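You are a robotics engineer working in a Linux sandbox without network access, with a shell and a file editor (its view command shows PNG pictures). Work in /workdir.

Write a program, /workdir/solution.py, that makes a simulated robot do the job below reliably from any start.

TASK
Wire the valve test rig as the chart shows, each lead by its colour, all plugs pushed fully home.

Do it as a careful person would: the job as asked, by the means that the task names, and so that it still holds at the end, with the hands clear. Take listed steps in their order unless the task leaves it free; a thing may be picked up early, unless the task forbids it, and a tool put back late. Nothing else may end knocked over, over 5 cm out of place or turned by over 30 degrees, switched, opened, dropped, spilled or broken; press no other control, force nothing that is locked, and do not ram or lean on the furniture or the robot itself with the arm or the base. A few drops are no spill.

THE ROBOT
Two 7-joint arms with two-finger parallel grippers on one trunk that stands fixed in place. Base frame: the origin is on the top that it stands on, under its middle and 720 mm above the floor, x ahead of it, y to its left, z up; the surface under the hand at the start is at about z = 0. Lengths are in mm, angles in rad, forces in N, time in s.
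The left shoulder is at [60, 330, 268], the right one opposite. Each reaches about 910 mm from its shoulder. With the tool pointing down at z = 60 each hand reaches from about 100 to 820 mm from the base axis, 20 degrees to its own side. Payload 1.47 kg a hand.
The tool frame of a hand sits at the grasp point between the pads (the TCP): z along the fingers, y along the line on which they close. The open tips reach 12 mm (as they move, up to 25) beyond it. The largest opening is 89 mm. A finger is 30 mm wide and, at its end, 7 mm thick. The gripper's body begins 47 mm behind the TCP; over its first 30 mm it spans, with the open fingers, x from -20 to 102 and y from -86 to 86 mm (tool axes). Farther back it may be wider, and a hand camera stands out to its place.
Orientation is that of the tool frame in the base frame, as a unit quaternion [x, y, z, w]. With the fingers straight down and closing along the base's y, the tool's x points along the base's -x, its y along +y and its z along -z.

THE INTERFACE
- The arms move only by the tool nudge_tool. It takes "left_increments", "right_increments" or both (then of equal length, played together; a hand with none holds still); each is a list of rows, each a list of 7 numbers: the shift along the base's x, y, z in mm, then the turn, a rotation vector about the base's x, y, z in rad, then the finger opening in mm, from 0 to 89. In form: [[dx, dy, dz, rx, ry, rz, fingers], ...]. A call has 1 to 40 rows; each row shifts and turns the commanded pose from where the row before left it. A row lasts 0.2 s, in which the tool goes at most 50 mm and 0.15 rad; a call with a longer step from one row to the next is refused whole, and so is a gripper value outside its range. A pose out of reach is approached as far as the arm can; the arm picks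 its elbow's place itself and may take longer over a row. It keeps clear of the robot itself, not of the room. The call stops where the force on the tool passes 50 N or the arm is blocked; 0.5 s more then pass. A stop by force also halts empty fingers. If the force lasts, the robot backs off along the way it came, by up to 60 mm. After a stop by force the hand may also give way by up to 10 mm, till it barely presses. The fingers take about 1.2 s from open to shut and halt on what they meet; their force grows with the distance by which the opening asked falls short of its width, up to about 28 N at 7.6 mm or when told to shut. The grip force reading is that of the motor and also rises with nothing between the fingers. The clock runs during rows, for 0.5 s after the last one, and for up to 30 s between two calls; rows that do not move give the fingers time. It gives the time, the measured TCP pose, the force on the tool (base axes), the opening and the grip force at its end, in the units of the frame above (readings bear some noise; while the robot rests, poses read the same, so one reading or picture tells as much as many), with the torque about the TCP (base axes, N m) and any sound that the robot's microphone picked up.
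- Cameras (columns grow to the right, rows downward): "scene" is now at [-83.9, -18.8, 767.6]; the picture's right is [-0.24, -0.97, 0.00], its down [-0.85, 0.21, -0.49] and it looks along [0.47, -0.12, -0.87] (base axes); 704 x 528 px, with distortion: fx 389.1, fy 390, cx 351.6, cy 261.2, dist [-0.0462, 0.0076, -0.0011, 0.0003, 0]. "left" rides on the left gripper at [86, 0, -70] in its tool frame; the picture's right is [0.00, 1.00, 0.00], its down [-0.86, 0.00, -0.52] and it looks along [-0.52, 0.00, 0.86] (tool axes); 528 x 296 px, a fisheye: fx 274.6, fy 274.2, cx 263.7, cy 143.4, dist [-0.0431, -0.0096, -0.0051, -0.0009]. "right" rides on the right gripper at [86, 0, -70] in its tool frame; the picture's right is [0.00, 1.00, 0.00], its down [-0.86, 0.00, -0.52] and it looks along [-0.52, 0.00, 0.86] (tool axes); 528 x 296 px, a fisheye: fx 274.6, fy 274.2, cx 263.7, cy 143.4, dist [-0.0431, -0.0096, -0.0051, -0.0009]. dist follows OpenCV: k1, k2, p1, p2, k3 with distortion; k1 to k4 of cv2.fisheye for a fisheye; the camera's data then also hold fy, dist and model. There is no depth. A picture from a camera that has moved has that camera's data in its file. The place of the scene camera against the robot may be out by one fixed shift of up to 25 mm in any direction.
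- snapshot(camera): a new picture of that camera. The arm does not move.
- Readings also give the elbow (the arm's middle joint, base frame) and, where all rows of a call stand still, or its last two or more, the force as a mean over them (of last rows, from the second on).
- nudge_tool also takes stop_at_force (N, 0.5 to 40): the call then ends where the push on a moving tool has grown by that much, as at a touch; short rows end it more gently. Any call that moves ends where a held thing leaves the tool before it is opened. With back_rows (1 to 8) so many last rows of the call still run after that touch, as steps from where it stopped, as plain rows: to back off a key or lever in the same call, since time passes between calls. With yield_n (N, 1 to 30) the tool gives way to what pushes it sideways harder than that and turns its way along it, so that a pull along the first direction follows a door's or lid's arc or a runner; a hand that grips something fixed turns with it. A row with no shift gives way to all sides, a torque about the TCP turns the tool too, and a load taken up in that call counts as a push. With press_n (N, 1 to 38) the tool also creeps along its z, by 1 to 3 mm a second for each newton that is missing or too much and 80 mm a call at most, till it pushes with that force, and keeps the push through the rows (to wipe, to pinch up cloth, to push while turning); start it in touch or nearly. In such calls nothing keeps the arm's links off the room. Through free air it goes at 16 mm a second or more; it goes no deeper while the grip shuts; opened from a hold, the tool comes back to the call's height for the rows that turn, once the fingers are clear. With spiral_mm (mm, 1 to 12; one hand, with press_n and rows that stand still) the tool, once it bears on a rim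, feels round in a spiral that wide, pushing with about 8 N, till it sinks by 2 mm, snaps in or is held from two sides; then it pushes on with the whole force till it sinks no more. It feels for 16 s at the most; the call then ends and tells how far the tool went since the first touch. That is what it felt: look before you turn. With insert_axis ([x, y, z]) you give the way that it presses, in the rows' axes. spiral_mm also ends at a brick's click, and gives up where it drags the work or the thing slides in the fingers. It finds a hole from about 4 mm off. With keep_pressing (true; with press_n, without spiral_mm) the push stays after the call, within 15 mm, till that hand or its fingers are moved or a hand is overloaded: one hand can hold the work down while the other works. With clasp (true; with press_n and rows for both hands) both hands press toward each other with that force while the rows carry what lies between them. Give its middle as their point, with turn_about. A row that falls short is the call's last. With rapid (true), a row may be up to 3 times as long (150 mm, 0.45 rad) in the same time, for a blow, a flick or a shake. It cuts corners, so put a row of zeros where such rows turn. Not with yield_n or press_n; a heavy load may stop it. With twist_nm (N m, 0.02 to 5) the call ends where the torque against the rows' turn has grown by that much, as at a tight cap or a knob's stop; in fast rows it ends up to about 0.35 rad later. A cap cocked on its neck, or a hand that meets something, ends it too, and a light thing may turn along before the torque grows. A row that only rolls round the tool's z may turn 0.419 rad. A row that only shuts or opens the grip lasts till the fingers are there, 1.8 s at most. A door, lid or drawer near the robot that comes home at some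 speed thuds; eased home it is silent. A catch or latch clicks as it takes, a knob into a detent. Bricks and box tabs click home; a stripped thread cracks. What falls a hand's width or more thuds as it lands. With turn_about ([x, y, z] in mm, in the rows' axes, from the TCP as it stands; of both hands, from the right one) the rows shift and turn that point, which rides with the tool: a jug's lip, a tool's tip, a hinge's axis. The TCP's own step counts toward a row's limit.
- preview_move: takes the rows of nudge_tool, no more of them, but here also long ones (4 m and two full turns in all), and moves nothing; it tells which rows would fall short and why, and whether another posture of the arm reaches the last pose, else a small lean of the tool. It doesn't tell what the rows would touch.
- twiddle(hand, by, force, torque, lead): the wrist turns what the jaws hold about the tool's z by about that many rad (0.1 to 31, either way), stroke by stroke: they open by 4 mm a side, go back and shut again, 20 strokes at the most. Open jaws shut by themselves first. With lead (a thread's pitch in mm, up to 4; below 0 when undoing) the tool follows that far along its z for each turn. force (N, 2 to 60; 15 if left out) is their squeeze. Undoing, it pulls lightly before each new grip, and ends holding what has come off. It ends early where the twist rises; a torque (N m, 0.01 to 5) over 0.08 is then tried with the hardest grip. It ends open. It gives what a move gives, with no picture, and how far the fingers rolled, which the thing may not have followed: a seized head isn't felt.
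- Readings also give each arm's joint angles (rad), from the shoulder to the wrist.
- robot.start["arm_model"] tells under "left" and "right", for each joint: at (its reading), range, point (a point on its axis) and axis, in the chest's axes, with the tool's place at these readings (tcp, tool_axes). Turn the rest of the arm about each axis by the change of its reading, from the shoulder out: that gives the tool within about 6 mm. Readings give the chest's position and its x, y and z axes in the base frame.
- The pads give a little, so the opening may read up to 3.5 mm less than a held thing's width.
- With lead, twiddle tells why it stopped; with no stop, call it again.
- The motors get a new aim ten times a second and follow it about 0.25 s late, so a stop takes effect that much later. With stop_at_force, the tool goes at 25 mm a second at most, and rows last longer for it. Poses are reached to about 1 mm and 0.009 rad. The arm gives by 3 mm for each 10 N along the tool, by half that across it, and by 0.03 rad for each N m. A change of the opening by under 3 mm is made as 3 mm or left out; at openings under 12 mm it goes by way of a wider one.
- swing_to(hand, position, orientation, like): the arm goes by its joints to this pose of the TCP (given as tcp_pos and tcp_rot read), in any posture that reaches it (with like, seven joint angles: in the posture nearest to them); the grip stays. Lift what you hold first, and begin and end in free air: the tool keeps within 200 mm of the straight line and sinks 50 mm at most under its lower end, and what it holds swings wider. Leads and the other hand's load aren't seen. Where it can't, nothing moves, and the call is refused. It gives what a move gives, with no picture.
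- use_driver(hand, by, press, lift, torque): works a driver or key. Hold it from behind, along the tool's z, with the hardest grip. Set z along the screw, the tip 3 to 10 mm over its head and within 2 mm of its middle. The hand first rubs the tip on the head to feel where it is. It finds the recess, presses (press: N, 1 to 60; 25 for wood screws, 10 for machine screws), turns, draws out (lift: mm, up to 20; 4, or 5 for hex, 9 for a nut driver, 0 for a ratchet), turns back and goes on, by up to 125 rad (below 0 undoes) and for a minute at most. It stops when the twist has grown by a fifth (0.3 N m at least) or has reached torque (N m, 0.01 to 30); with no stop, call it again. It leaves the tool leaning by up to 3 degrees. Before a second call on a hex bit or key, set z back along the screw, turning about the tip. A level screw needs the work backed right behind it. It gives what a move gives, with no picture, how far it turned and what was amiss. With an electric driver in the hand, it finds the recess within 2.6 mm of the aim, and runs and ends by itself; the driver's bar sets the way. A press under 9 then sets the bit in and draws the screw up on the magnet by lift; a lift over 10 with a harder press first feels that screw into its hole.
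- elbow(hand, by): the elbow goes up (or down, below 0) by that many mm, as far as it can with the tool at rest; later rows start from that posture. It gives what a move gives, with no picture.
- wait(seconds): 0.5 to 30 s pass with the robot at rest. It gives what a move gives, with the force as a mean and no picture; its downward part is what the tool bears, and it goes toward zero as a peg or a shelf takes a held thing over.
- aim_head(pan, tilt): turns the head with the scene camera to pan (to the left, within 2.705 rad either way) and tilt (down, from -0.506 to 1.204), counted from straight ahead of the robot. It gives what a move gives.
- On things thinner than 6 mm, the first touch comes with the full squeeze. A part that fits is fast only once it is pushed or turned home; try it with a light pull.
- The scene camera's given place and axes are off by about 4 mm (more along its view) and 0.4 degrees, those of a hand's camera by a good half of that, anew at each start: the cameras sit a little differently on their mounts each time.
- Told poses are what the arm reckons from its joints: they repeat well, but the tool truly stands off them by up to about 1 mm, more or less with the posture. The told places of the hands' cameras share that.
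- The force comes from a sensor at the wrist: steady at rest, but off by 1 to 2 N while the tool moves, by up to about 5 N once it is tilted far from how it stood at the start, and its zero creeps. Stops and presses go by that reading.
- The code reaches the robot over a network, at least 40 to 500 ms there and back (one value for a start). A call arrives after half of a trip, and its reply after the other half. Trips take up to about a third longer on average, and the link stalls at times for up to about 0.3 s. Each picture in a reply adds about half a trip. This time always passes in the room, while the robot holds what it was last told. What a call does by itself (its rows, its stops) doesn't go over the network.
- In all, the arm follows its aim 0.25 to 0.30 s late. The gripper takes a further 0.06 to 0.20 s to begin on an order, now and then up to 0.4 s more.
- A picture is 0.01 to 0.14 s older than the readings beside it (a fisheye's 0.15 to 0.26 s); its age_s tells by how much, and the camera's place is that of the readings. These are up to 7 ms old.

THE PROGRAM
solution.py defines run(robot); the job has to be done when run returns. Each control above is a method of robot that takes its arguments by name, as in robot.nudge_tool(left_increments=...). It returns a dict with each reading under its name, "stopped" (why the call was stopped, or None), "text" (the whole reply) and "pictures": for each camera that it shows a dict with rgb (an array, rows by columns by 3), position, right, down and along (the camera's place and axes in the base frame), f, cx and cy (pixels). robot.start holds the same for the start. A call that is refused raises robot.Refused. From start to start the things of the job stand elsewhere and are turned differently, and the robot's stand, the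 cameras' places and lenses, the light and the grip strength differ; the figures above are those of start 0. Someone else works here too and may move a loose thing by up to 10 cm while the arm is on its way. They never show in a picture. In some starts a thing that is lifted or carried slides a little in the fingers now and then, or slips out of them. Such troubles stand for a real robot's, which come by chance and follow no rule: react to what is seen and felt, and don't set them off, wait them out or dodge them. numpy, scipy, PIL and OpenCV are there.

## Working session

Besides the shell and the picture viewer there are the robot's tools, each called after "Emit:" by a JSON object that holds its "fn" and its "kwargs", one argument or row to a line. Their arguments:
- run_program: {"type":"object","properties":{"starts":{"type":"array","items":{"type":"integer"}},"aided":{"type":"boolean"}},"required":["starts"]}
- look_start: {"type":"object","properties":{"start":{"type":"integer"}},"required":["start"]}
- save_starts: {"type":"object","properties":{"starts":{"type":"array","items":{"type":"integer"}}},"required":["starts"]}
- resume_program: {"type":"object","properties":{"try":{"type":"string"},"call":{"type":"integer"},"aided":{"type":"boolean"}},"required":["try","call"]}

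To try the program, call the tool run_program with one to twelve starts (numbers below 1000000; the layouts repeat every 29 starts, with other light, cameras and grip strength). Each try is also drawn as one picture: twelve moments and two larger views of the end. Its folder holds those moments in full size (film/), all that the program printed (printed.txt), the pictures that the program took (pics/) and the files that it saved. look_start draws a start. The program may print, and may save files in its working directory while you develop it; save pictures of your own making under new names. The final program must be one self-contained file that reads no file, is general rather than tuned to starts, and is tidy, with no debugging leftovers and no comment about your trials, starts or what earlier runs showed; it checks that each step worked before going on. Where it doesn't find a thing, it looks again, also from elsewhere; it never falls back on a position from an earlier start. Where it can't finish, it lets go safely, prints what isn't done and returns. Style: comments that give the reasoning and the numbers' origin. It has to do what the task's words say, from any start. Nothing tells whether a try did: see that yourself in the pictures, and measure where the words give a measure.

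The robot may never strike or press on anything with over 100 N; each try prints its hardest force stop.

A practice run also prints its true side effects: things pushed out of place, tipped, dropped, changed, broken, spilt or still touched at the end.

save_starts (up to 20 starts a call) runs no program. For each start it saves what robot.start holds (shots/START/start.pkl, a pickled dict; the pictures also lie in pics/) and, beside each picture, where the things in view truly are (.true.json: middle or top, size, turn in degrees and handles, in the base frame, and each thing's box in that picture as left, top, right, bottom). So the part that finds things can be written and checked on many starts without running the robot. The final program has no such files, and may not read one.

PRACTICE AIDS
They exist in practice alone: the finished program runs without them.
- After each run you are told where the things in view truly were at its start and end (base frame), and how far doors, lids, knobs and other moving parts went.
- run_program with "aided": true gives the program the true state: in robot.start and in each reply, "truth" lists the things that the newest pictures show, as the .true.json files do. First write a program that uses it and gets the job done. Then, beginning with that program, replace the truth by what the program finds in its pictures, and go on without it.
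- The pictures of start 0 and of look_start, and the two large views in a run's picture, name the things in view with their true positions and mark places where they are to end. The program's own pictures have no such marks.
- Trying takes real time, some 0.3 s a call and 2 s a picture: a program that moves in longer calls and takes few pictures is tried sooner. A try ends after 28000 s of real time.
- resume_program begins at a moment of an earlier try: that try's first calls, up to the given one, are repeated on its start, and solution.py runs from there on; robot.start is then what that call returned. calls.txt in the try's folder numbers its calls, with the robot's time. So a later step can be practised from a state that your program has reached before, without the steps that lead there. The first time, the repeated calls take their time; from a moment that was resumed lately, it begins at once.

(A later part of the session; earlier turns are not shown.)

```bash
cd /workdir && ls && wc -l src/*.py && cat src/h_job.py
```

```text
accepted.pkl
blk.sh
cam.py
cases62.pkl
cases73.pkl
courses64.pkl
dev.py
e1.py
e2.py
e3.py
e60.py
e61.py
e70.py
e71.py
ed.py
f1.txt
f2.txt
f_new.pkl
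f_old.pkl
fake.py
ins.py
kin.py
layouts.pkl
leads29.pkl
m1.py
mk.sh
mkresume.py
mont.py
old
pics
prof.py
refused.pkl
rigs12.pkl
runs
seq.py
sets60.pkl
shots
sol_presstest.py
solution.py
src
src_v1
src_v2
src_v3
src_v4
src_v5
src_v6
src_v6b
start0
t10.py
t11.py
t12.py
t13.py
t14.py
t14b.py
t15.py
t16.py
t17.py
t18.py
t19.py
t2.py
t20.py
t21.py
t22.py
t23.py
t24.py
t3.py
t30.py
t31.py
t32.py
t33.py
t34.py
t4.py
t40.py
t41.py
t42.py
t43.py
t44.py
t45.py
t46.py
t47.py
t48.py
t49.py
t5.py
t50.py
t51.py
t52.py
t53.py
t54.py
t55.py
t56.py
t57.py
t58.py
t6.py
t60.py
t61.py
t62.py
t63.py
t64.py
t65.py
t66.py
t67.py
t7.py
t70.py
t71.py
t72.py
t73.py
t74.py
t75.py
t76.py
t77.py
t78.py
t79.py
t8.py
t9.py
t_ba.py
t_cal.py
v
zoom.py
  136 src/a_base.py
  176 src/b_cam.py
  112 src/c_rig.py
  201 src/d_plug.py
  133 src/e_plan.py
  173 src/f_leads.py
  115 src/g_arm.py
  679 src/h_job.py
   73 src/z_debug.py
 1798 total


# -------------------------------------------------------------------------------- the job

ROUNDS = 72                 # twelve plugs, and five times as many moves to spare
HOVER = 75.0                # lift over the grip for looking and carrying
LOW = 25.0                  # lift for a last look; the fingertips pass over other leads here
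ASTRIDE = 9.5               # an opening that passes a plug's cone but not its body
SHOULDER = 25.0             # this far back from their grip, the fingers' front meets the body's rear
HOME = 1.6                  # how well a plug's depth is known from the hand's place and the rig's
# A socket's mouth draws in a pin from 2 mm off, so probes 3 mm apart leave no gap.
PROBES = 3.0 * np.array([(0, 0, 0), (0, 1, 0), (0, -1, 0), (0, 0.5, 0.87), (0, -0.5, 0.87),
                         (0, 0.5, -0.87), (0, -0.5, -0.87)])
ROLLS = np.radians((0, -15, 15))    # the plugs are round, so the hand may lean sideways
# Points that a carried plug may go by, as the shares of its shift and of its turn done there.
BY_WAYS = ((0.5, 0.5), (0.25, 0.25), (0, 0), (1, 0), (0, 1))
# Ways to pinch a cable, as the hand's tilt and its skew to the cable. Leaning as far as its
# camera allows and turned toward the panel, the hand gets to within 30 mm of it.
PINCHES = [(0.1, 0.0)] + [(0.56, skew) for skew in (0.0, 0.3, -0.3, 0.5, -0.5, 0.7, -0.7, 0.9, -0.9)]


def socket_tilt(name):
    """The hand leans back from the panel, more where a syringe stands over the socket."""
    return np.radians(14 if name in ("VALVE A HEAT", "VALVE B DRIVE") else 10)


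class Job:
    """What is known of the rig and the leads, and the moves that wire them."""

    def __init__(self, robot):
        self.robot = robot
        self.arms = [Arm(robot, hand) for hand in HANDS]
        self.rig, self.scene_mount, self.table = None, np.zeros(3), None
        self.close_views = []       # those taken since a lead was last touched
        self.ends = []
        for socket, port in CHART:
            a, b = End(socket, False), End(port, True)
            a.mate, b.mate = b, a
            self.ends += [a, b]

    # ---- getting about

    def other(self, arm):
        return self.arms[arm is self.arms[0]]

    def box_plugs(self, but=None):
        """Counts the seated plugs among the things to keep clear of."""
        plugs = [end.box for end in self.ends if end.seated and end is not but]
        self.rig.boxes = np.array([*FIXTURES, *plugs])

    def plan(self, arm, waypoints, start=None, finish=None):
        """Postures for the steps along a route, or None if the hand or the arm has no room."""
        poses = steps(waypoints)
        if any(hand_gap(self.rig, pose) < -1 for pose in poses[start is not None:]):
            return None
        return plan_postures(self.rig, arm.hand, poses, self.other(arm).home, start, finish)

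    def travel(self, arm, waypoints, then=()):
        """Swings through the waypoints, in postures from which those in then can be reached."""
        here = arm.pose
        here[3] = waypoints[0][3] + wrap(here[3] - waypoints[0][3])
        chain = self.plan(arm, [here, *waypoints, *then], start=arm.joints)
        if chain is None:
            raise Setback(f"no way on for the {arm.hand} arm")
        for joints in chain[1:len(steps([here, *waypoints]))]:
            arm.swing(joints)

    def lane(self, pose, distance):
        """The pose, drawn back to at least this distance from the panel."""
        return moved(pose, -max(0, self.rig.from_base(pose[:3])[0] + distance) * self.rig.inward)

    def raised(self, pose, height):
        """A pose above another. A swing bows by up to 8 mm, so near the panel it leans away."""
        near = self.rig.from_base(pose[:3])[0] > -130
        return moved(pose, height * (Z - 0.2 * near * self.rig.inward))

    def hovering(self, grip):
        """The way down to a grip."""
        return [self.raised(grip, HOVER), self.raised(grip, LOW), grip]

    def ways_up(self, arm, pose):
        """Routes from a pose up into free air: back from the panel, straight up, or away from the
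        arm's own column."""
        def lifted(height):
            return np.r_[pose[:2], max(pose[2], height), pose[3:]]

        first = [self.lane(self.raised(pose, 103 - pose[2]), 35)] if pose[2] < 90 else []
        return [first + [top] for top in (self.lane(lifted(190), 110), self.lane(lifted(250), 60),
                                          moved(lifted(200), 90 * heading(arm.bearing(pose[:3]))))]

    def way_in(self, arm, poses):
        """Postures that lead the parked arm to the first of some poses so that it can go on
        through the rest, or None."""
        if self.plan(arm, poses[::-1]):
            for way in self.ways_up(arm, poses[0]):
                chain = self.plan(arm, poses[::-1] + way, finish=arm.home)
                if chain:
                    return chain[::-1][:len(steps(poses[:1] + way))]
        return None

    def approach(self, arm, poses):
        way = self.way_in(arm, poses)
        if way is None:
            raise NoRoom(f"no way in for the {arm.hand} arm")
        for joints in way:
            arm.swing(joints)

    def way_home(self, arm):
        here = arm.pose
        return next(filter(None, (self.plan(arm, [here] + way, start=arm.joints, finish=arm.home)
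                                  for way in [[]] + self.ways_up(arm, here))), None)

    def park(self, arm):
        """Takes the arm home: by a planned way if there is one, else back the way it came."""
        for planned in (True, False, True):
            with suppress(Setback):
                way = self.way_home(arm) if planned else None
                if way is None:
                    arm.retrace(0)
                for joints in way[1:] if way else ():
                    arm.swing(joints)
                if abs(arm.joints - arm.home).max() > 0.03:
                    arm.swing(arm.home)
                arm.trail = []
                return
        raise Setback(f"the {arm.hand} arm cannot get back")

    def settle_in(self, arm):
        """Gives an arm its home, high beside the rig: out of the other's way, looking down on
        the leads."""
        place = vec(280, self.rig.origin[1] + 400 * arm.side, 450)
        pose = (*place, arm.bearing(place) + 0.45 * arm.side, -0.35, 0)
        options, cost = rate_postures(self.rig, arm.hand, pose, tuple(self.other(arm).home))
        if not len(options):
            raise Setback(f"no place for the {arm.hand} arm to wait")
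        arm.home = options[(cost + 0.3 * ((options - arm.joints) ** 2).sum(1)).argmin()]
        self.park(arm)

    # ---- looking

    def scene_view(self):
        return View(self.robot.snapshot(camera="scene")["pictures"]["scene"], self.scene_mount)

    def look_from(self, arm, poses):
        """A list with the view from the first of some poses that the arm can reach."""
        views = []
        for pose in poses:
            if not views and self.way_in(arm, [pose]):
                with suppress(Setback):
                    self.approach(arm, [pose])
                    views.append(arm.look())
                self.park(arm)
        return views

    def prepare(self):
        """Finds the rig, parks the arms, and calibrates the cameras and the sockets' place."""
        start = self.robot.start["pictures"]
        finger_views = {arm: [arm.view(start[arm.hand])] for arm in self.arms}
        self.rig = find_rig([View(start["scene"])])
        for pan in (0.0, -0.4, 0.4):
            if self.rig is None:
                self.robot.aim_head(pan=pan, tilt=1.0)
                self.rig = find_rig([self.scene_view()])
        if self.rig is None:
            raise Setback("the rig is not in sight")
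        for arm in sorted(self.arms, key=lambda arm: arm.side * (self.rig.origin - arm.tcp)[1]):
            self.settle_in(arm)
        self.robot.aim_head(pan=0.0, tilt=1.15)
        for arm in self.arms:
            finger_views[arm].append(arm.look())
            arm.mount = calibrate_mount(finger_views[arm])
        views = [arm.view(finger_views[arm][-1].picture) for arm in self.arms]
        self.rig = find_rig(views, self.rig) or self.rig

        # Near the fingers, where they are calibrated, the hand cameras are good to 0.5 mm.
        views = []
        for arm in self.arms:
            views += self.look_from(arm, [
                np.r_[self.rig.to_base([-65, place * arm.side, 85]), self.rig.yaw, 0.2, 0]
                for place in (145, 90, 0, -90)])
            arm.set_grip(OPEN)
        self.rig = find_rig(views, self.rig) or self.rig
        self.scene_mount = scene_mount(self.scene_view().picture, self.rig)

    def survey(self, more_views=()):
        """Finds the loose plugs, and checks that the seated ones are still there."""
        views = [self.scene_view()] + [arm.look() for arm in self.arms]
        self.table = Table(self.rig, views + self.close_views[-3:] + list(more_views))
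        for colour in RADIUS:
            match_plugs(self.table, [end for end in self.ends if end.colour == colour])
        for end in self.ends:
            if end.seated:      # from afar, only a plug that has gone altogether shows
                fit = seat_fit(self.rig, views, end)
                end.usual_fit = end.usual_fit or fit
                end.doubtful |= fit < min(0.6 * end.usual_fit, 0.28)

    def inspect(self):
        """Looks at the seated plugs from close by, a unit or half the controller at a time, and
        doubts those that are not seen flush with the panel. A tug may draw one out by less than
        a picture shows."""
        for low, high in ((150, 350), (0, 150), (-150, 0), (-350, -150)):
            ends = [end for end in self.ends if end.seated and low < end.place < high]
            place = self.rig.to_base([-45, (low + high) / 2, 150])
            views = []
            for arm in sorted(self.arms, key=lambda arm: -arm.side * place[1]):
                if ends and not views:
                    views = self.look_from(arm, [np.r_[place, self.rig.yaw + turned, 0.3, 0]
                                                 for turned in (0, 0.4, -0.4)])
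            for end in ends:
                end.doubtful = end.tugged or not (views and looks_home(self.rig, views[0], end))

    def look_around(self):
        """Nearer views: of both ends of the rig, of its middle, and beside the mast."""
        views = []
        for arm in self.arms:
            for place in (self.rig.to_base([-100, 400 * arm.side, 250]),
                          self.rig.to_base([-120, 160 * arm.side, 230]), vec(230, 110 * arm.side, 230)):
                yaws = arm.bearing(place) + arm.side * vec(0.4, 1.0, -0.4)
                views += self.look_from(arm, [np.r_[place, yaw, -0.3, 0] for yaw in yaws])
        return views

    # ---- choosing

    def seat_pose(self, arm, end, roll, held=None):
        """The hand's pose with the plug home. held is the body's middle in the tool frame, if it
        is in the hand already."""
        angles = (self.rig.yaw, socket_tilt(end.name), roll)
        if held is None:
            held = CORNER + (GRIP_BACK * X + RADIUS[end.colour] * Z) @ tool_axes(0, angles[1])
        home = self.rig.socket(end.name) - BODY / 2 * self.rig.inward + arm.aim_error
        return np.r_[home - tool_axes(*angles) @ held, angles]

    def before_socket(self, end, seat):
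        """The way to a seat: from above the neighbouring plugs, with the pin 16 mm off the panel."""
        front = moved(seat, -(PIN[end.colour] + 16) * self.rig.inward)
        return [moved(front, 35 * Z), front, seat]

    def onto_plug(self, seat):
        """The way down to a plug that may stand out of its socket: a grip 8 mm behind the usual."""
        hold = moved(seat, -8 * self.rig.inward)
        return [self.raised(hold, 35), hold]

    def carry_routes(self, end, grip, seat):
        """Routes from a grip to a seat that keep the hand off the rig and the cable slack. If
        the plug has given trouble, another distance from the panel comes first."""
        lifted, final = self.raised(grip, HOVER), self.before_socket(end, seat)
        lanes = np.roll((100, 150, 70, PIN[end.colour] + 40), len(end.tried) // 4)
        for distance, shares in product(lanes, BY_WAYS):
            route = [lifted, self.lane(lifted + np.repeat(shares, 3) * (final[0] - lifted), distance),
                     self.lane(final[0], min(distance, 100)), final[0]]
            poses = steps(route)
            span = [np.linalg.norm(fingertips(pose) - end.mate.plug.tail)
                    for pose in [grip] + poses] if end.mate.seated else [0]
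            if (max(span) < max(CABLE_SPAN, span[0] + 8)
                    and all(hand_gap(self.rig, pose) > 3 for pose in poses)):
                yield route + final[1:]

    def grips(self, end, plug, looped=False):
        """Ways to pick up a plug and plug it in, best first: arm, grip and the hand's roll at the
        socket. The plug is turned the short way from how its lead runs, unless it is looped."""
        grip = plug.grip(np.sign(end.place) * (0.6 if end.at_port else -0.6), socket_tilt(end.name))
        grip[3] -= 2 * np.pi * looped * np.sign(grip[3])
        if hand_gap(self.rig, grip) < 3:
            return
        leftward = grip[3] + self.rig.socket(end.name)[1] / 400
        arms = [arm for arm in sorted(self.arms, key=lambda arm: -arm.side * leftward)
                if self.plan(arm, self.hovering(grip))]
        for roll in ROLLS:
            for arm in arms:
                seat = self.seat_pose(arm, end, roll)
                if self.plan(arm, self.before_socket(end, seat)) and any(
                        self.way_in(arm, self.hovering(grip) + route)
                        for route in islice(self.carry_routes(end, grip, seat), 4)):
                    yield arm, grip, roll

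    def pinches(self, stretch):
< truncated lines 406-511 >
...rn sorted((end for end in self.ends if not end.seated), key=lambda end: (
            len(end.tried) // 3, end.at_port, round(2 * self.buries(end)),
            abs(end.place) * (1 if end.at_port else -1)))

    def moves(self, thorough):
        """What can be done next, best first: action, end, arm, grip, the action's other arguments."""
        for end, roll in product((end for end in self.ends if end.doubtful), ROLLS):
            self.box_plugs(but=end)
            for arm in sorted(self.arms, key=lambda arm: -arm.side * self.rig.socket(end.name)[1]):
                seat = self.seat_pose(arm, end, roll)
                if self.way_in(arm, self.onto_plug(seat) + [seat]):
                    yield self.press, end, arm, seat
        self.box_plugs()
        ends = [end for end in self.to_do() if end.loose]
        for end in ends:    # what is stuck by the panel comes out before other leads close it in
            if (self.rig.gap(end.plug.centre) < 80 and (end.mate.seated or not end.at_port)
                    and len(end.tried) < 3 and not any(self.grips(end, end.plug))):
                yield from ((self.tow, end, *way) for way in self.tows(end))
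        for end in ends:
            if not end.awkward:
                yield from ((self.connect, end, *way) for way in self.grips(end, end.plug))
            yield from ((self.tow, end, *way) for way in self.tows(end))
        for looped, end in product((False, True), ends):
            yield from ((self.connect, end, *way) for way in self.grips(end, end.plug, looped))
        for end in self.to_do():    # in a tight spot, or out of sight under other leads
            if end.loose or thorough and end.plug is not None:
                yield from ((self.tow, end, *way) for way in self.tows(end, 6))

    def next_move(self, thorough=False):
        """The best move that does not begin with a grip which has failed twice."""
        for move in self.moves(thorough):
            end, grip = move[1], move[3]
            if sum(np.linalg.norm((grip - old)[:3]) < 8 and abs(wrap(grip[3] - old[3])) < 0.3
                   for old in end.tried) < 2:
                return move
        return None

    # ---- doing

    def touch_down(self, arm, pose):
        """Lowers the fingertips until they touch, and tells how far above the pose that was."""
        arm.go(moved(pose, -4 * Z), step=2, stop_at_force=3)
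        return arm.tcp[2] - pose[2]

    def locate(self, arm, piece, grip, view, reach):
        """A piece of a lead and the grip for it, as a close view gives them."""
        piece = piece.find_again(view, reach)
        if piece is None:
            raise Setback("the lead is not where it was seen")
        grip = piece.grip(*grip[3:5])
        gap = hand_gap(self.rig, grip, arm.grip)
        if gap < -1.5:
            raise NoRoom("no room for the fingers")
        return piece, moved(grip, min(gap - 1.5, 0) * self.rig.inward)  # the opening has 3 mm to spare

    def hover(self, arm, piece, grip, then):
        """Goes above a piece, in a posture from which the poses in then can be reached, and looks.
        The survey is good to a few mm; what lies over 27 mm off has moved, or is another thing."""
        arm.set_grip(piece.opening(grip))
        self.approach(arm, self.hovering(grip) + then)
        arm.free_force = arm.force
        self.close_views.append(arm.look())
        return self.locate(arm, piece, grip, self.close_views[-1], 27)

    def come_near(self, arm, piece, grip, then):
        """A last look, with the piece so near the fingertips that the camera's errors cancel."""
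        self.travel(arm, [self.raised(grip, LOW)], [grip] + then)
        piece, grip = self.locate(arm, piece, grip, arm.look(), 9)
        self.close_views = []
        return piece, grip

    def land(self, arm, pose):
        """Sets the fingertips on the mat. On a cable they stop 3 to 6 mm above it."""
        arm.go(moved(pose, min(arm.tcp[2] - pose[2], 18) * Z), step=3, stop_at_force=4)
        # The force reading wanders while the arm moves, so a first early stop may be a false one.
        if all(self.touch_down(arm, pose) > 2.5 for _ in range(2)):
            raise NoRoom("a finger came down on something")

    def comb(self, arm, plug, grip, ahead, opening):
        """Brings the fingers down ahead of a plug, where there is room, and draws them back along
        the table on both sides of it. They push away what lay in their place."""
        front = moved(grip, ahead * plug.axis)
        arm.set_grip(opening)
        arm.go(moved(front, LOW * Z), step=8, stop_at_force=4)
        self.land(arm, front)
        arm.nudge(1.5 * Z)
        arm.set_grip(OPEN)
        arm.nudge(-ahead * plug.axis, step=4, stop_at_force=6)
        return self.locate(arm, plug, grip, arm.look(), 12)

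    def take(self, arm, piece, grip):
        self.land(arm, grip)
        opening = arm.grip
        arm.set_grip(SHUT)
        arm.taken_at = len(arm.trail)
        if not piece.fills(arm.opening):
            arm.set_grip(opening)
            raise NoRoom("the fingers did not take hold cleanly")

    def lift(self, arm, piece):
        arm.nudge(LOW * Z, step=8, stop_at_force=8)
        arm.check_slack()
        if arm.stopped or not piece.fills(arm.opening):
            raise Setback("the lead did not come up")

    def tow(self, end, arm, grip, stretch, drop):
        """Draws a plug along by its cable."""
        stretch, grip = self.hover(arm, stretch, grip, self.tow_route(grip, drop))
        stretch, grip = self.come_near(arm, stretch, grip, self.tow_route(grip, drop))
        self.take(arm, stretch, grip)
        self.lift(arm, stretch)
        self.travel(arm, self.tow_route(grip, drop)[1:-1], [drop])
        if not stretch.fills(arm.opening):
            raise Setback("the cable slipped out")
        self.touch_down(arm, moved(drop, 6 * Z))
        arm.set_grip(stretch.opening(drop))

    def push(self, arm, seat, pin, entered=False):
        """Pushes the held plug toward its seat. Tells how deep its pin got, and whether it
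        snapped home. The push bends the wrist, and a plug pushed askew jams: so each step gives
        way to the side force and turns the hand straight again, and a plug that sticks is rocked
        about the socket's mouth. Nose up comes first, since a lead that lay across something is
        gripped nose down."""
        inward, across, rest = self.rig.inward, self.rig.axes[:, 1], arm.force
        mouth = fingertips(seat) + (GRIP_BACK + BODY / 2) * inward + 7 * Z
        rocks = list(np.radians((2.5, 2.5, 2.5, -4, -3.5, -2.5, 2.5)))
        aim, spun, goal, since_snap, stuck = arm.tcp.copy(), np.zeros(3), seat.copy(), -1, False
        for count in range(40):
            push = (rest - arm.force) @ inward
            depth = pin + (fingertips(arm.pose) - fingertips(seat)) @ inward
            since_snap += since_snap >= 0 or (count > 0 and "snap" in arm.heard)
            # The catch takes up to 2 mm before the end, so two steps follow the snap. The pads
            # slip from about 35 N on.
            if since_snap == 2 or push > (34 if entered or depth > 1.7 else 11) or depth > pin + 4:
                break
            stuck |= push > 27
            rock = rocks.pop(0) if stuck and rocks and since_snap < 0 else 0.0
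            ahead = np.clip((27 - push) / 2, -1, 2.7) if rock else 2.7 if count else 5.0
            shift = (ahead * inward + 0.3 * (arm.force - rest + push * inward)
                     + rock * np.cross(arm.tcp - mouth, across))
            spin = 0.6 * arm.spin_to(goal)
            aim, spun, goal[4] = aim + shift, spun + spin, goal[4] + rock
            arm.nudge(shift, spin - rock * across, still=2)
        arm.nudge(arm.tcp - aim, -spun, still=2)
        return depth, since_snap >= 0

    def shove(self, arm, seat):
        """Pushes a plug that hangs in its socket from behind, with the fingers astride its cone,
        where they cannot slip. Its tail droops, so they lift it until it runs straight. Tells
        how far from home they ended; below zero they met nothing."""
        inward, home = self.rig.inward, moved(seat, -SHOULDER * self.rig.inward)
        for force in (24, 40):
            arm.go(moved(home, -10 * inward), step=6, stop_at_force=8)
            arm.set_grip(ASTRIDE)
            rest, aim, spun = arm.force, arm.tcp.copy(), np.zeros(3)
            for _ in range(30):
                push, short = (rest - arm.force) @ inward, (home[:3] - arm.tcp) @ inward
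                if short < -5 or short < HOME and push > 20 or arm.tcp[2] > seat[2] + 3.5:
                    break
                shift = np.clip((force - push) / 2, -2, 2.7) * inward + (push > force - 8) * Z
                spin = 0.6 * arm.spin_to(seat)
                aim, spun = aim + shift, spun + spin
                arm.nudge(shift, spin, still=2)
            arm.nudge(arm.tcp - aim - 2 * inward, -spun)
            if short < HOME:
                break
        arm.set_grip(OPEN)
        return short

    def insert(self, arm, end, seat):
        """Feels the pin into its socket, pushes the plug home and lets go. Otherwise the hand
        ends with the plug where it began."""
        inward, pin = self.rig.inward, PIN[end.colour]
        front = moved(seat, -(pin + 15) * inward)
        arm.go(front, step=12)
        arm.go(moved(seat, -(pin + 6) * inward), step=3, stop_at_force=5)
        for probe in PROBES if not arm.stopped else ():
            arm.go(moved(seat, self.rig.axes @ probe - (pin + 3.5) * inward), still=2)
            depth, home = self.push(arm, seat, pin)
            if home:
                arm.aim_error += 0.5 * np.clip(fingertips(arm.pose) - fingertips(seat), -2, 2)
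                arm.set_grip(OPEN)
                return
            if depth > max(pin - 7, 3.5):       # deep enough to hang there by itself
                arm.set_grip(OPEN)
                short = self.shove(arm, self.seat_pose(arm, end, seat[5]))
                if -2.5 < short < HOME:
                    return
                arm.go(moved(seat, -max(short, 0) * inward), step=6, stop_at_force=8)
                arm.set_grip(SHUT)
            if depth > 1.7:
                break
            arm.nudge(-3 * inward)
        arm.go(front, step=4)
        arm.nudge(35 * Z, step=12)
        raise Setback("the plug did not go into its socket")

    def mark(self, end, seated):
        """Notes whether an end's plug is in its socket."""
        end.seated, end.usual_fit = seated, None
        end.loose = end.doubtful = end.tugged = False
        inward = self.rig.inward
        end.plug = Plug(end.colour, self.rig.socket(end.name) - BODY / 2 * inward, inward)
        self.box_plugs()

    def connect(self, end, arm, grip, roll):
        """Picks up a loose plug and plugs it in."""
        route = next(route for route in self.carry_routes(end, grip, self.seat_pose(arm, end, roll))
                     if self.way_in(arm, self.hovering(grip) + route))
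        end.plug, grip = self.hover(arm, end.plug, grip, route)
        pinned = end.plug.pinned(self.close_views[-1])
        landings = [(ahead, opening) for ahead, opening in end.plug.landings(self.close_views[-1])
                    if not ahead or hand_gap(self.rig, moved(grip, ahead * end.plug.axis)) > 3]
        if not (landings or end.awkward):
            raise NoRoom("no room for the fingers")
        end.plug, grip = self.come_near(arm, end.plug, grip, route)
        if landings and landings[0][0]:
            end.plug, grip = self.comb(arm, end.plug, grip, *landings[0])
        self.take(arm, end.plug, grip)
        seat = self.seat_pose(arm, end, roll, (end.plug.centre - arm.tcp) @ arm.axes * (1, 0, 1))
        back = 3 * Z - (PIN[end.colour] + 12) * end.plug.axis
        if pinned and hand_gap(self.rig, moved(grip, back)) > 0:    # else the pin would hook that lead
            arm.nudge(back, step=6, stop_at_force=6)
        self.lift(arm, end.plug)
        self.travel(arm, [self.raised(grip, HOVER)] + route[1:-2], self.before_socket(end, seat))
        if not end.plug.fills(arm.opening):
            raise Setback("the plug slipped out")
        self.insert(arm, end, seat)
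        self.mark(end, True)
        arm.nudge(LOW * Z, step=12)

    def press(self, end, arm, seat):
        """Takes a plug that may have come loose and pushes it home, or finds that it has left its
        socket. While the plug keeps going in, the fingers take hold anew."""
        way, pin = self.onto_plug(seat), PIN[end.colour]
        arm.set_grip(OPEN)
        self.approach(arm, way + [seat])
        for _ in range(4):
            arm.go(way[1], step=5, stop_at_force=6)
            if arm.stopped:
                break
            arm.set_grip(SHUT)
            self.mark(end, end.plug.fills(arm.opening))
            depth = self.push(arm, seat, pin, entered=True)[0] if end.seated else 0
            arm.set_grip(OPEN)
            if depth < pin:
                break
        arm.nudge(LOW * Z, step=12)

    def let_go(self, arm):
        """Puts what the hand still holds back where it came from, and parks the arm."""
        if arm.loaded:
            with suppress(Setback):
                arm.retrace(arm.taken_at)
            self.touch_down(arm, grip_pose(fingertips(arm.pose), *arm.pose[3:]))
        with suppress(Setback):
            if arm.grip == SHUT:
                arm.set_grip(OPEN)
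            if fingertips(arm.pose)[2] < LOW - 5:
                arm.nudge(LOW * Z, step=12)
        self.park(arm)

    def work(self):
        """Makes moves until none is left. What the survey misses is sought from other places."""
        inspected = False
        for _ in range(ROUNDS):
            self.survey()
            move = self.next_move()
            if move is None and self.to_do():
                self.survey(self.look_around())
                move = self.next_move(thorough=True)
            if move is None and not inspected:
                self.inspect()
                move, inspected = self.next_move(), True
            if move is None:
                return
            action, end, arm, grip, *arguments = move
            end.tried.append(grip)
            inspected = False
            try:
                action(end, arm, grip, *arguments)
            except (Setback, self.robot.Refused) as setback:
                print(f"{end.name}: {setback}")
                end.awkward |= isinstance(setback, NoRoom)
                for other in self.ends:
                    other.tugged |= other.seated and isinstance(setback, Snag)
            self.let_go(arm)


def run(robot):
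    job = Job(robot)
    try:
        job.prepare()
        job.work()
    except (Setback, robot.Refused) as reason:
        print("Stopped:", reason)
    missing = [end.name for end in job.ends if end.doubtful or not end.seated]
    print("Not known to be home: " + ", ".join(missing) if missing else "All twelve plugs are home.")
```

```bash
cd /workdir && sed -n 232,350p src/h_job.py
```

```text
    def before_socket(self, end, seat):
        """The way to a seat: from above the neighbouring plugs, with the pin 16 mm off the panel."""
        front = moved(seat, -(PIN[end.colour] + 16) * self.rig.inward)
        return [moved(front, 35 * Z), front, seat]

    def onto_plug(self, seat):
        """The way down to a plug that may stand out of its socket: a grip 8 mm behind the usual."""
        hold = moved(seat, -8 * self.rig.inward)
        return [self.raised(hold, 35), hold]

    def carry_routes(self, end, grip, seat):
        """Routes from a grip to a seat that keep the hand off the rig and the cable slack. If
        the plug has given trouble, another distance from the panel comes first."""
        lifted, final = self.raised(grip, HOVER), self.before_socket(end, seat)
        lanes = np.roll((100, 150, 70, PIN[end.colour] + 40), len(end.tried) // 4)
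        for distance, shares in product(lanes, BY_WAYS):
            route = [lifted, self.lane(lifted + np.repeat(shares, 3) * (final[0] - lifted), distance),
                     self.lane(final[0], min(distance, 100)), final[0]]
            poses = steps(route)
            span = [np.linalg.norm(fingertips(pose) - end.mate.plug.tail)
                    for pose in [grip] + poses] if end.mate.seated else [0]
            if (max(span) < max(CABLE_SPAN, span[0] + 8)
                    and all(hand_gap(self.rig, pose) > 3 for pose in poses)):
                yield route + final[1:]

    def grips(self, end, plug, looped=False):
        """Ways to pick up a plug and plug it in, best first: arm, grip and the hand's roll at the
        socket. The plug is turned the short way from how its lead runs, unless it is looped."""
        grip = plug.grip(np.sign(end.place) * (0.6 if end.at_port else -0.6), socket_tilt(end.name))
        grip[3] -= 2 * np.pi * looped * np.sign(grip[3])
        if hand_gap(self.rig, grip) < 3:
            return
        leftward = grip[3] + self.rig.socket(end.name)[1] / 400
        arms = [arm for arm in sorted(self.arms, key=lambda arm: -arm.side * leftward)
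                if self.plan(arm, self.hovering(grip))]
        for roll in ROLLS:
            for arm in arms:
                seat = self.seat_pose(arm, end, roll)
                if self.plan(arm, self.before_socket(end, seat)) and any(
                        self.way_in(arm, self.hovering(grip) + route)
                        for route in islice(self.carry_routes(end, grip, seat), 4)):
                    yield arm, grip, roll

    def pinches(self, stretch):
        """Ways to pinch a stretch of cable, best first: arm and grip. If it is pinched askew, the
        plug had better trail behind the hand, where it is turned away from the panel."""
        found = []
        for way, arm in product((np.pi, 0), self.arms):
            for rank, (tilt, skew) in enumerate(PINCHES):
                grip = stretch.grip(stretch.yaw + way + skew, tilt)
                if (hand_gap(self.rig, grip, stretch.opening(grip)) > 2.5
                        and self.way_in(arm, self.hovering(grip))):
                    found.append((abs(skew) * (100 if way else 150) + 20 * (rank > 0), arm, grip))
                    break
        return sorted(found, key=lambda entry: entry[0])

    def handles(self, end, course):
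        """The pieces of a lead by which its plug might be moved, how far behind it they are, and
        the cable that would trail."""
        if not end.awkward:
            yield Body(end.plug), 0, course[:0]
        arc = np.r_[0, np.linalg.norm(np.diff(course, axis=0), axis=1).cumsum()]
        for back in (20, 38, 58, 80, 105, 135, 170, 210):
            if back < arc[-1] - 60:
                front, centre, rear = course[np.searchsorted(arc, back + vec(-14, 0, 14))]
                if self.table.cover(end.colour)[self.table.index(centre)] > 0.3:
                    yield Stretch(end.colour, centre, unit(front - rear)), back, course[arc < back]

    def tows(self, end, margin=16):
        """Ways to pinch a lead, that far from all others, and draw its plug to a free place where
        it can be taken: arm, grip, the piece to pinch, and the pose that lays it down."""
        plug, mate, table = end.plug, end.mate, self.table
        course = table.course(plug, mate.plug.tail if mate.plug else self.rig.socket(mate.name))
        room = table.room(plug, course)
        shifts = grid(np.arange(-232, 233, 16), np.arange(-232, 233, 16), [0])
        pull = np.linalg.norm(shifts, axis=1)
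        ideas = []
        for stretch, back, trailing in self.handles(end, course):
            centre = stretch.centre
            around = room[table.index(centre + np.outer((-14, 0, 14), stretch.axis))].min()
            pinches = around > margin + 6 * (back == 0) and self.pinches(stretch)
            if not pinches:
                continue
            # Leads get wound round each other if one is drawn across another.
            path = centre + np.linspace(0 * shifts, shifts, 24)
            crossing = (1.5 * pull * (room[table.index(path)] < 8).mean(0)
                        + 20 * (room[table.index(trailing)] < 10).sum())
            # A trailing thing swings in behind the pull along a tractrix. If the hand turns by as
            # much, the plug ends there however stiff its cable is. A short trail follows any turn.
            trail = (plug.centre - centre) * (1, 1, 0)
            askew = wrap(np.arctan2(trail[1], trail[0]) - np.arctan2(-shifts[:, 1], -shifts[:, 0]))
            swung = 2 * np.arctan(np.tan(askew / 2) * np.exp(-pull / np.linalg.norm(trail))) - askew
            for share in (1, 0.5, 0) if back < 60 else (1,):
                goals, turns = centre + shifts, turn(Z, share * swung)
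                rests, axes = goals + turns @ trail, turns @ plug.axis
                free = np.min([room[table.index(points)] + spare for points, spare in (
                    (goals, 6), (rests - 14 * axes, 0), (rests, 0),
                    (rests + (BODY / 2 + PIN[end.colour]) * axes, 12))], 0)
                fine = (free > 1.5 * margin) & (pull > 25) & ((abs(askew) < 2.2) | (back < 60))
                fine &= np.minimum(self.rig.gap(rests), column_gap(rests)) > 40
                if mate.seated:
                    fine &= np.linalg.norm(goals - mate.plug.tail, axis=1) < max(
                        CABLE_SPAN - back, np.linalg.norm(centre - mate.plug.tail))
                # In mm of towing: best is a short tow, near the plug, with room at both ends.
                cost = (pull + 0.6 * back + 30 * abs(share * swung) + pinches[0][0] + crossing
                        - 3 * np.minimum(free, 40) - 10 * min(around, 20))
                ideas += [(cost[k], stretch, pinches, goals[k], share * swung[k], rests[k], axes[k])
                          for k in np.flatnonzero(fine)]

        useless = []        # resting places from which the plug could not be plugged in
        for _, stretch, pinches, goal, turned, *rest in sorted(ideas, key=lambda idea: idea[0]):
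            rest = Plug(end.colour, *rest)
            if len(useless) > 20:
                return
            if hand_gap(self.rig, rest.grip(0, socket_tilt(end.name))) < 18 or any(
                    np.linalg.norm(rest.centre - other.centre) < 35 and rest.axis @ other.axis > 0.95
                    for other in useless):
                continue
```

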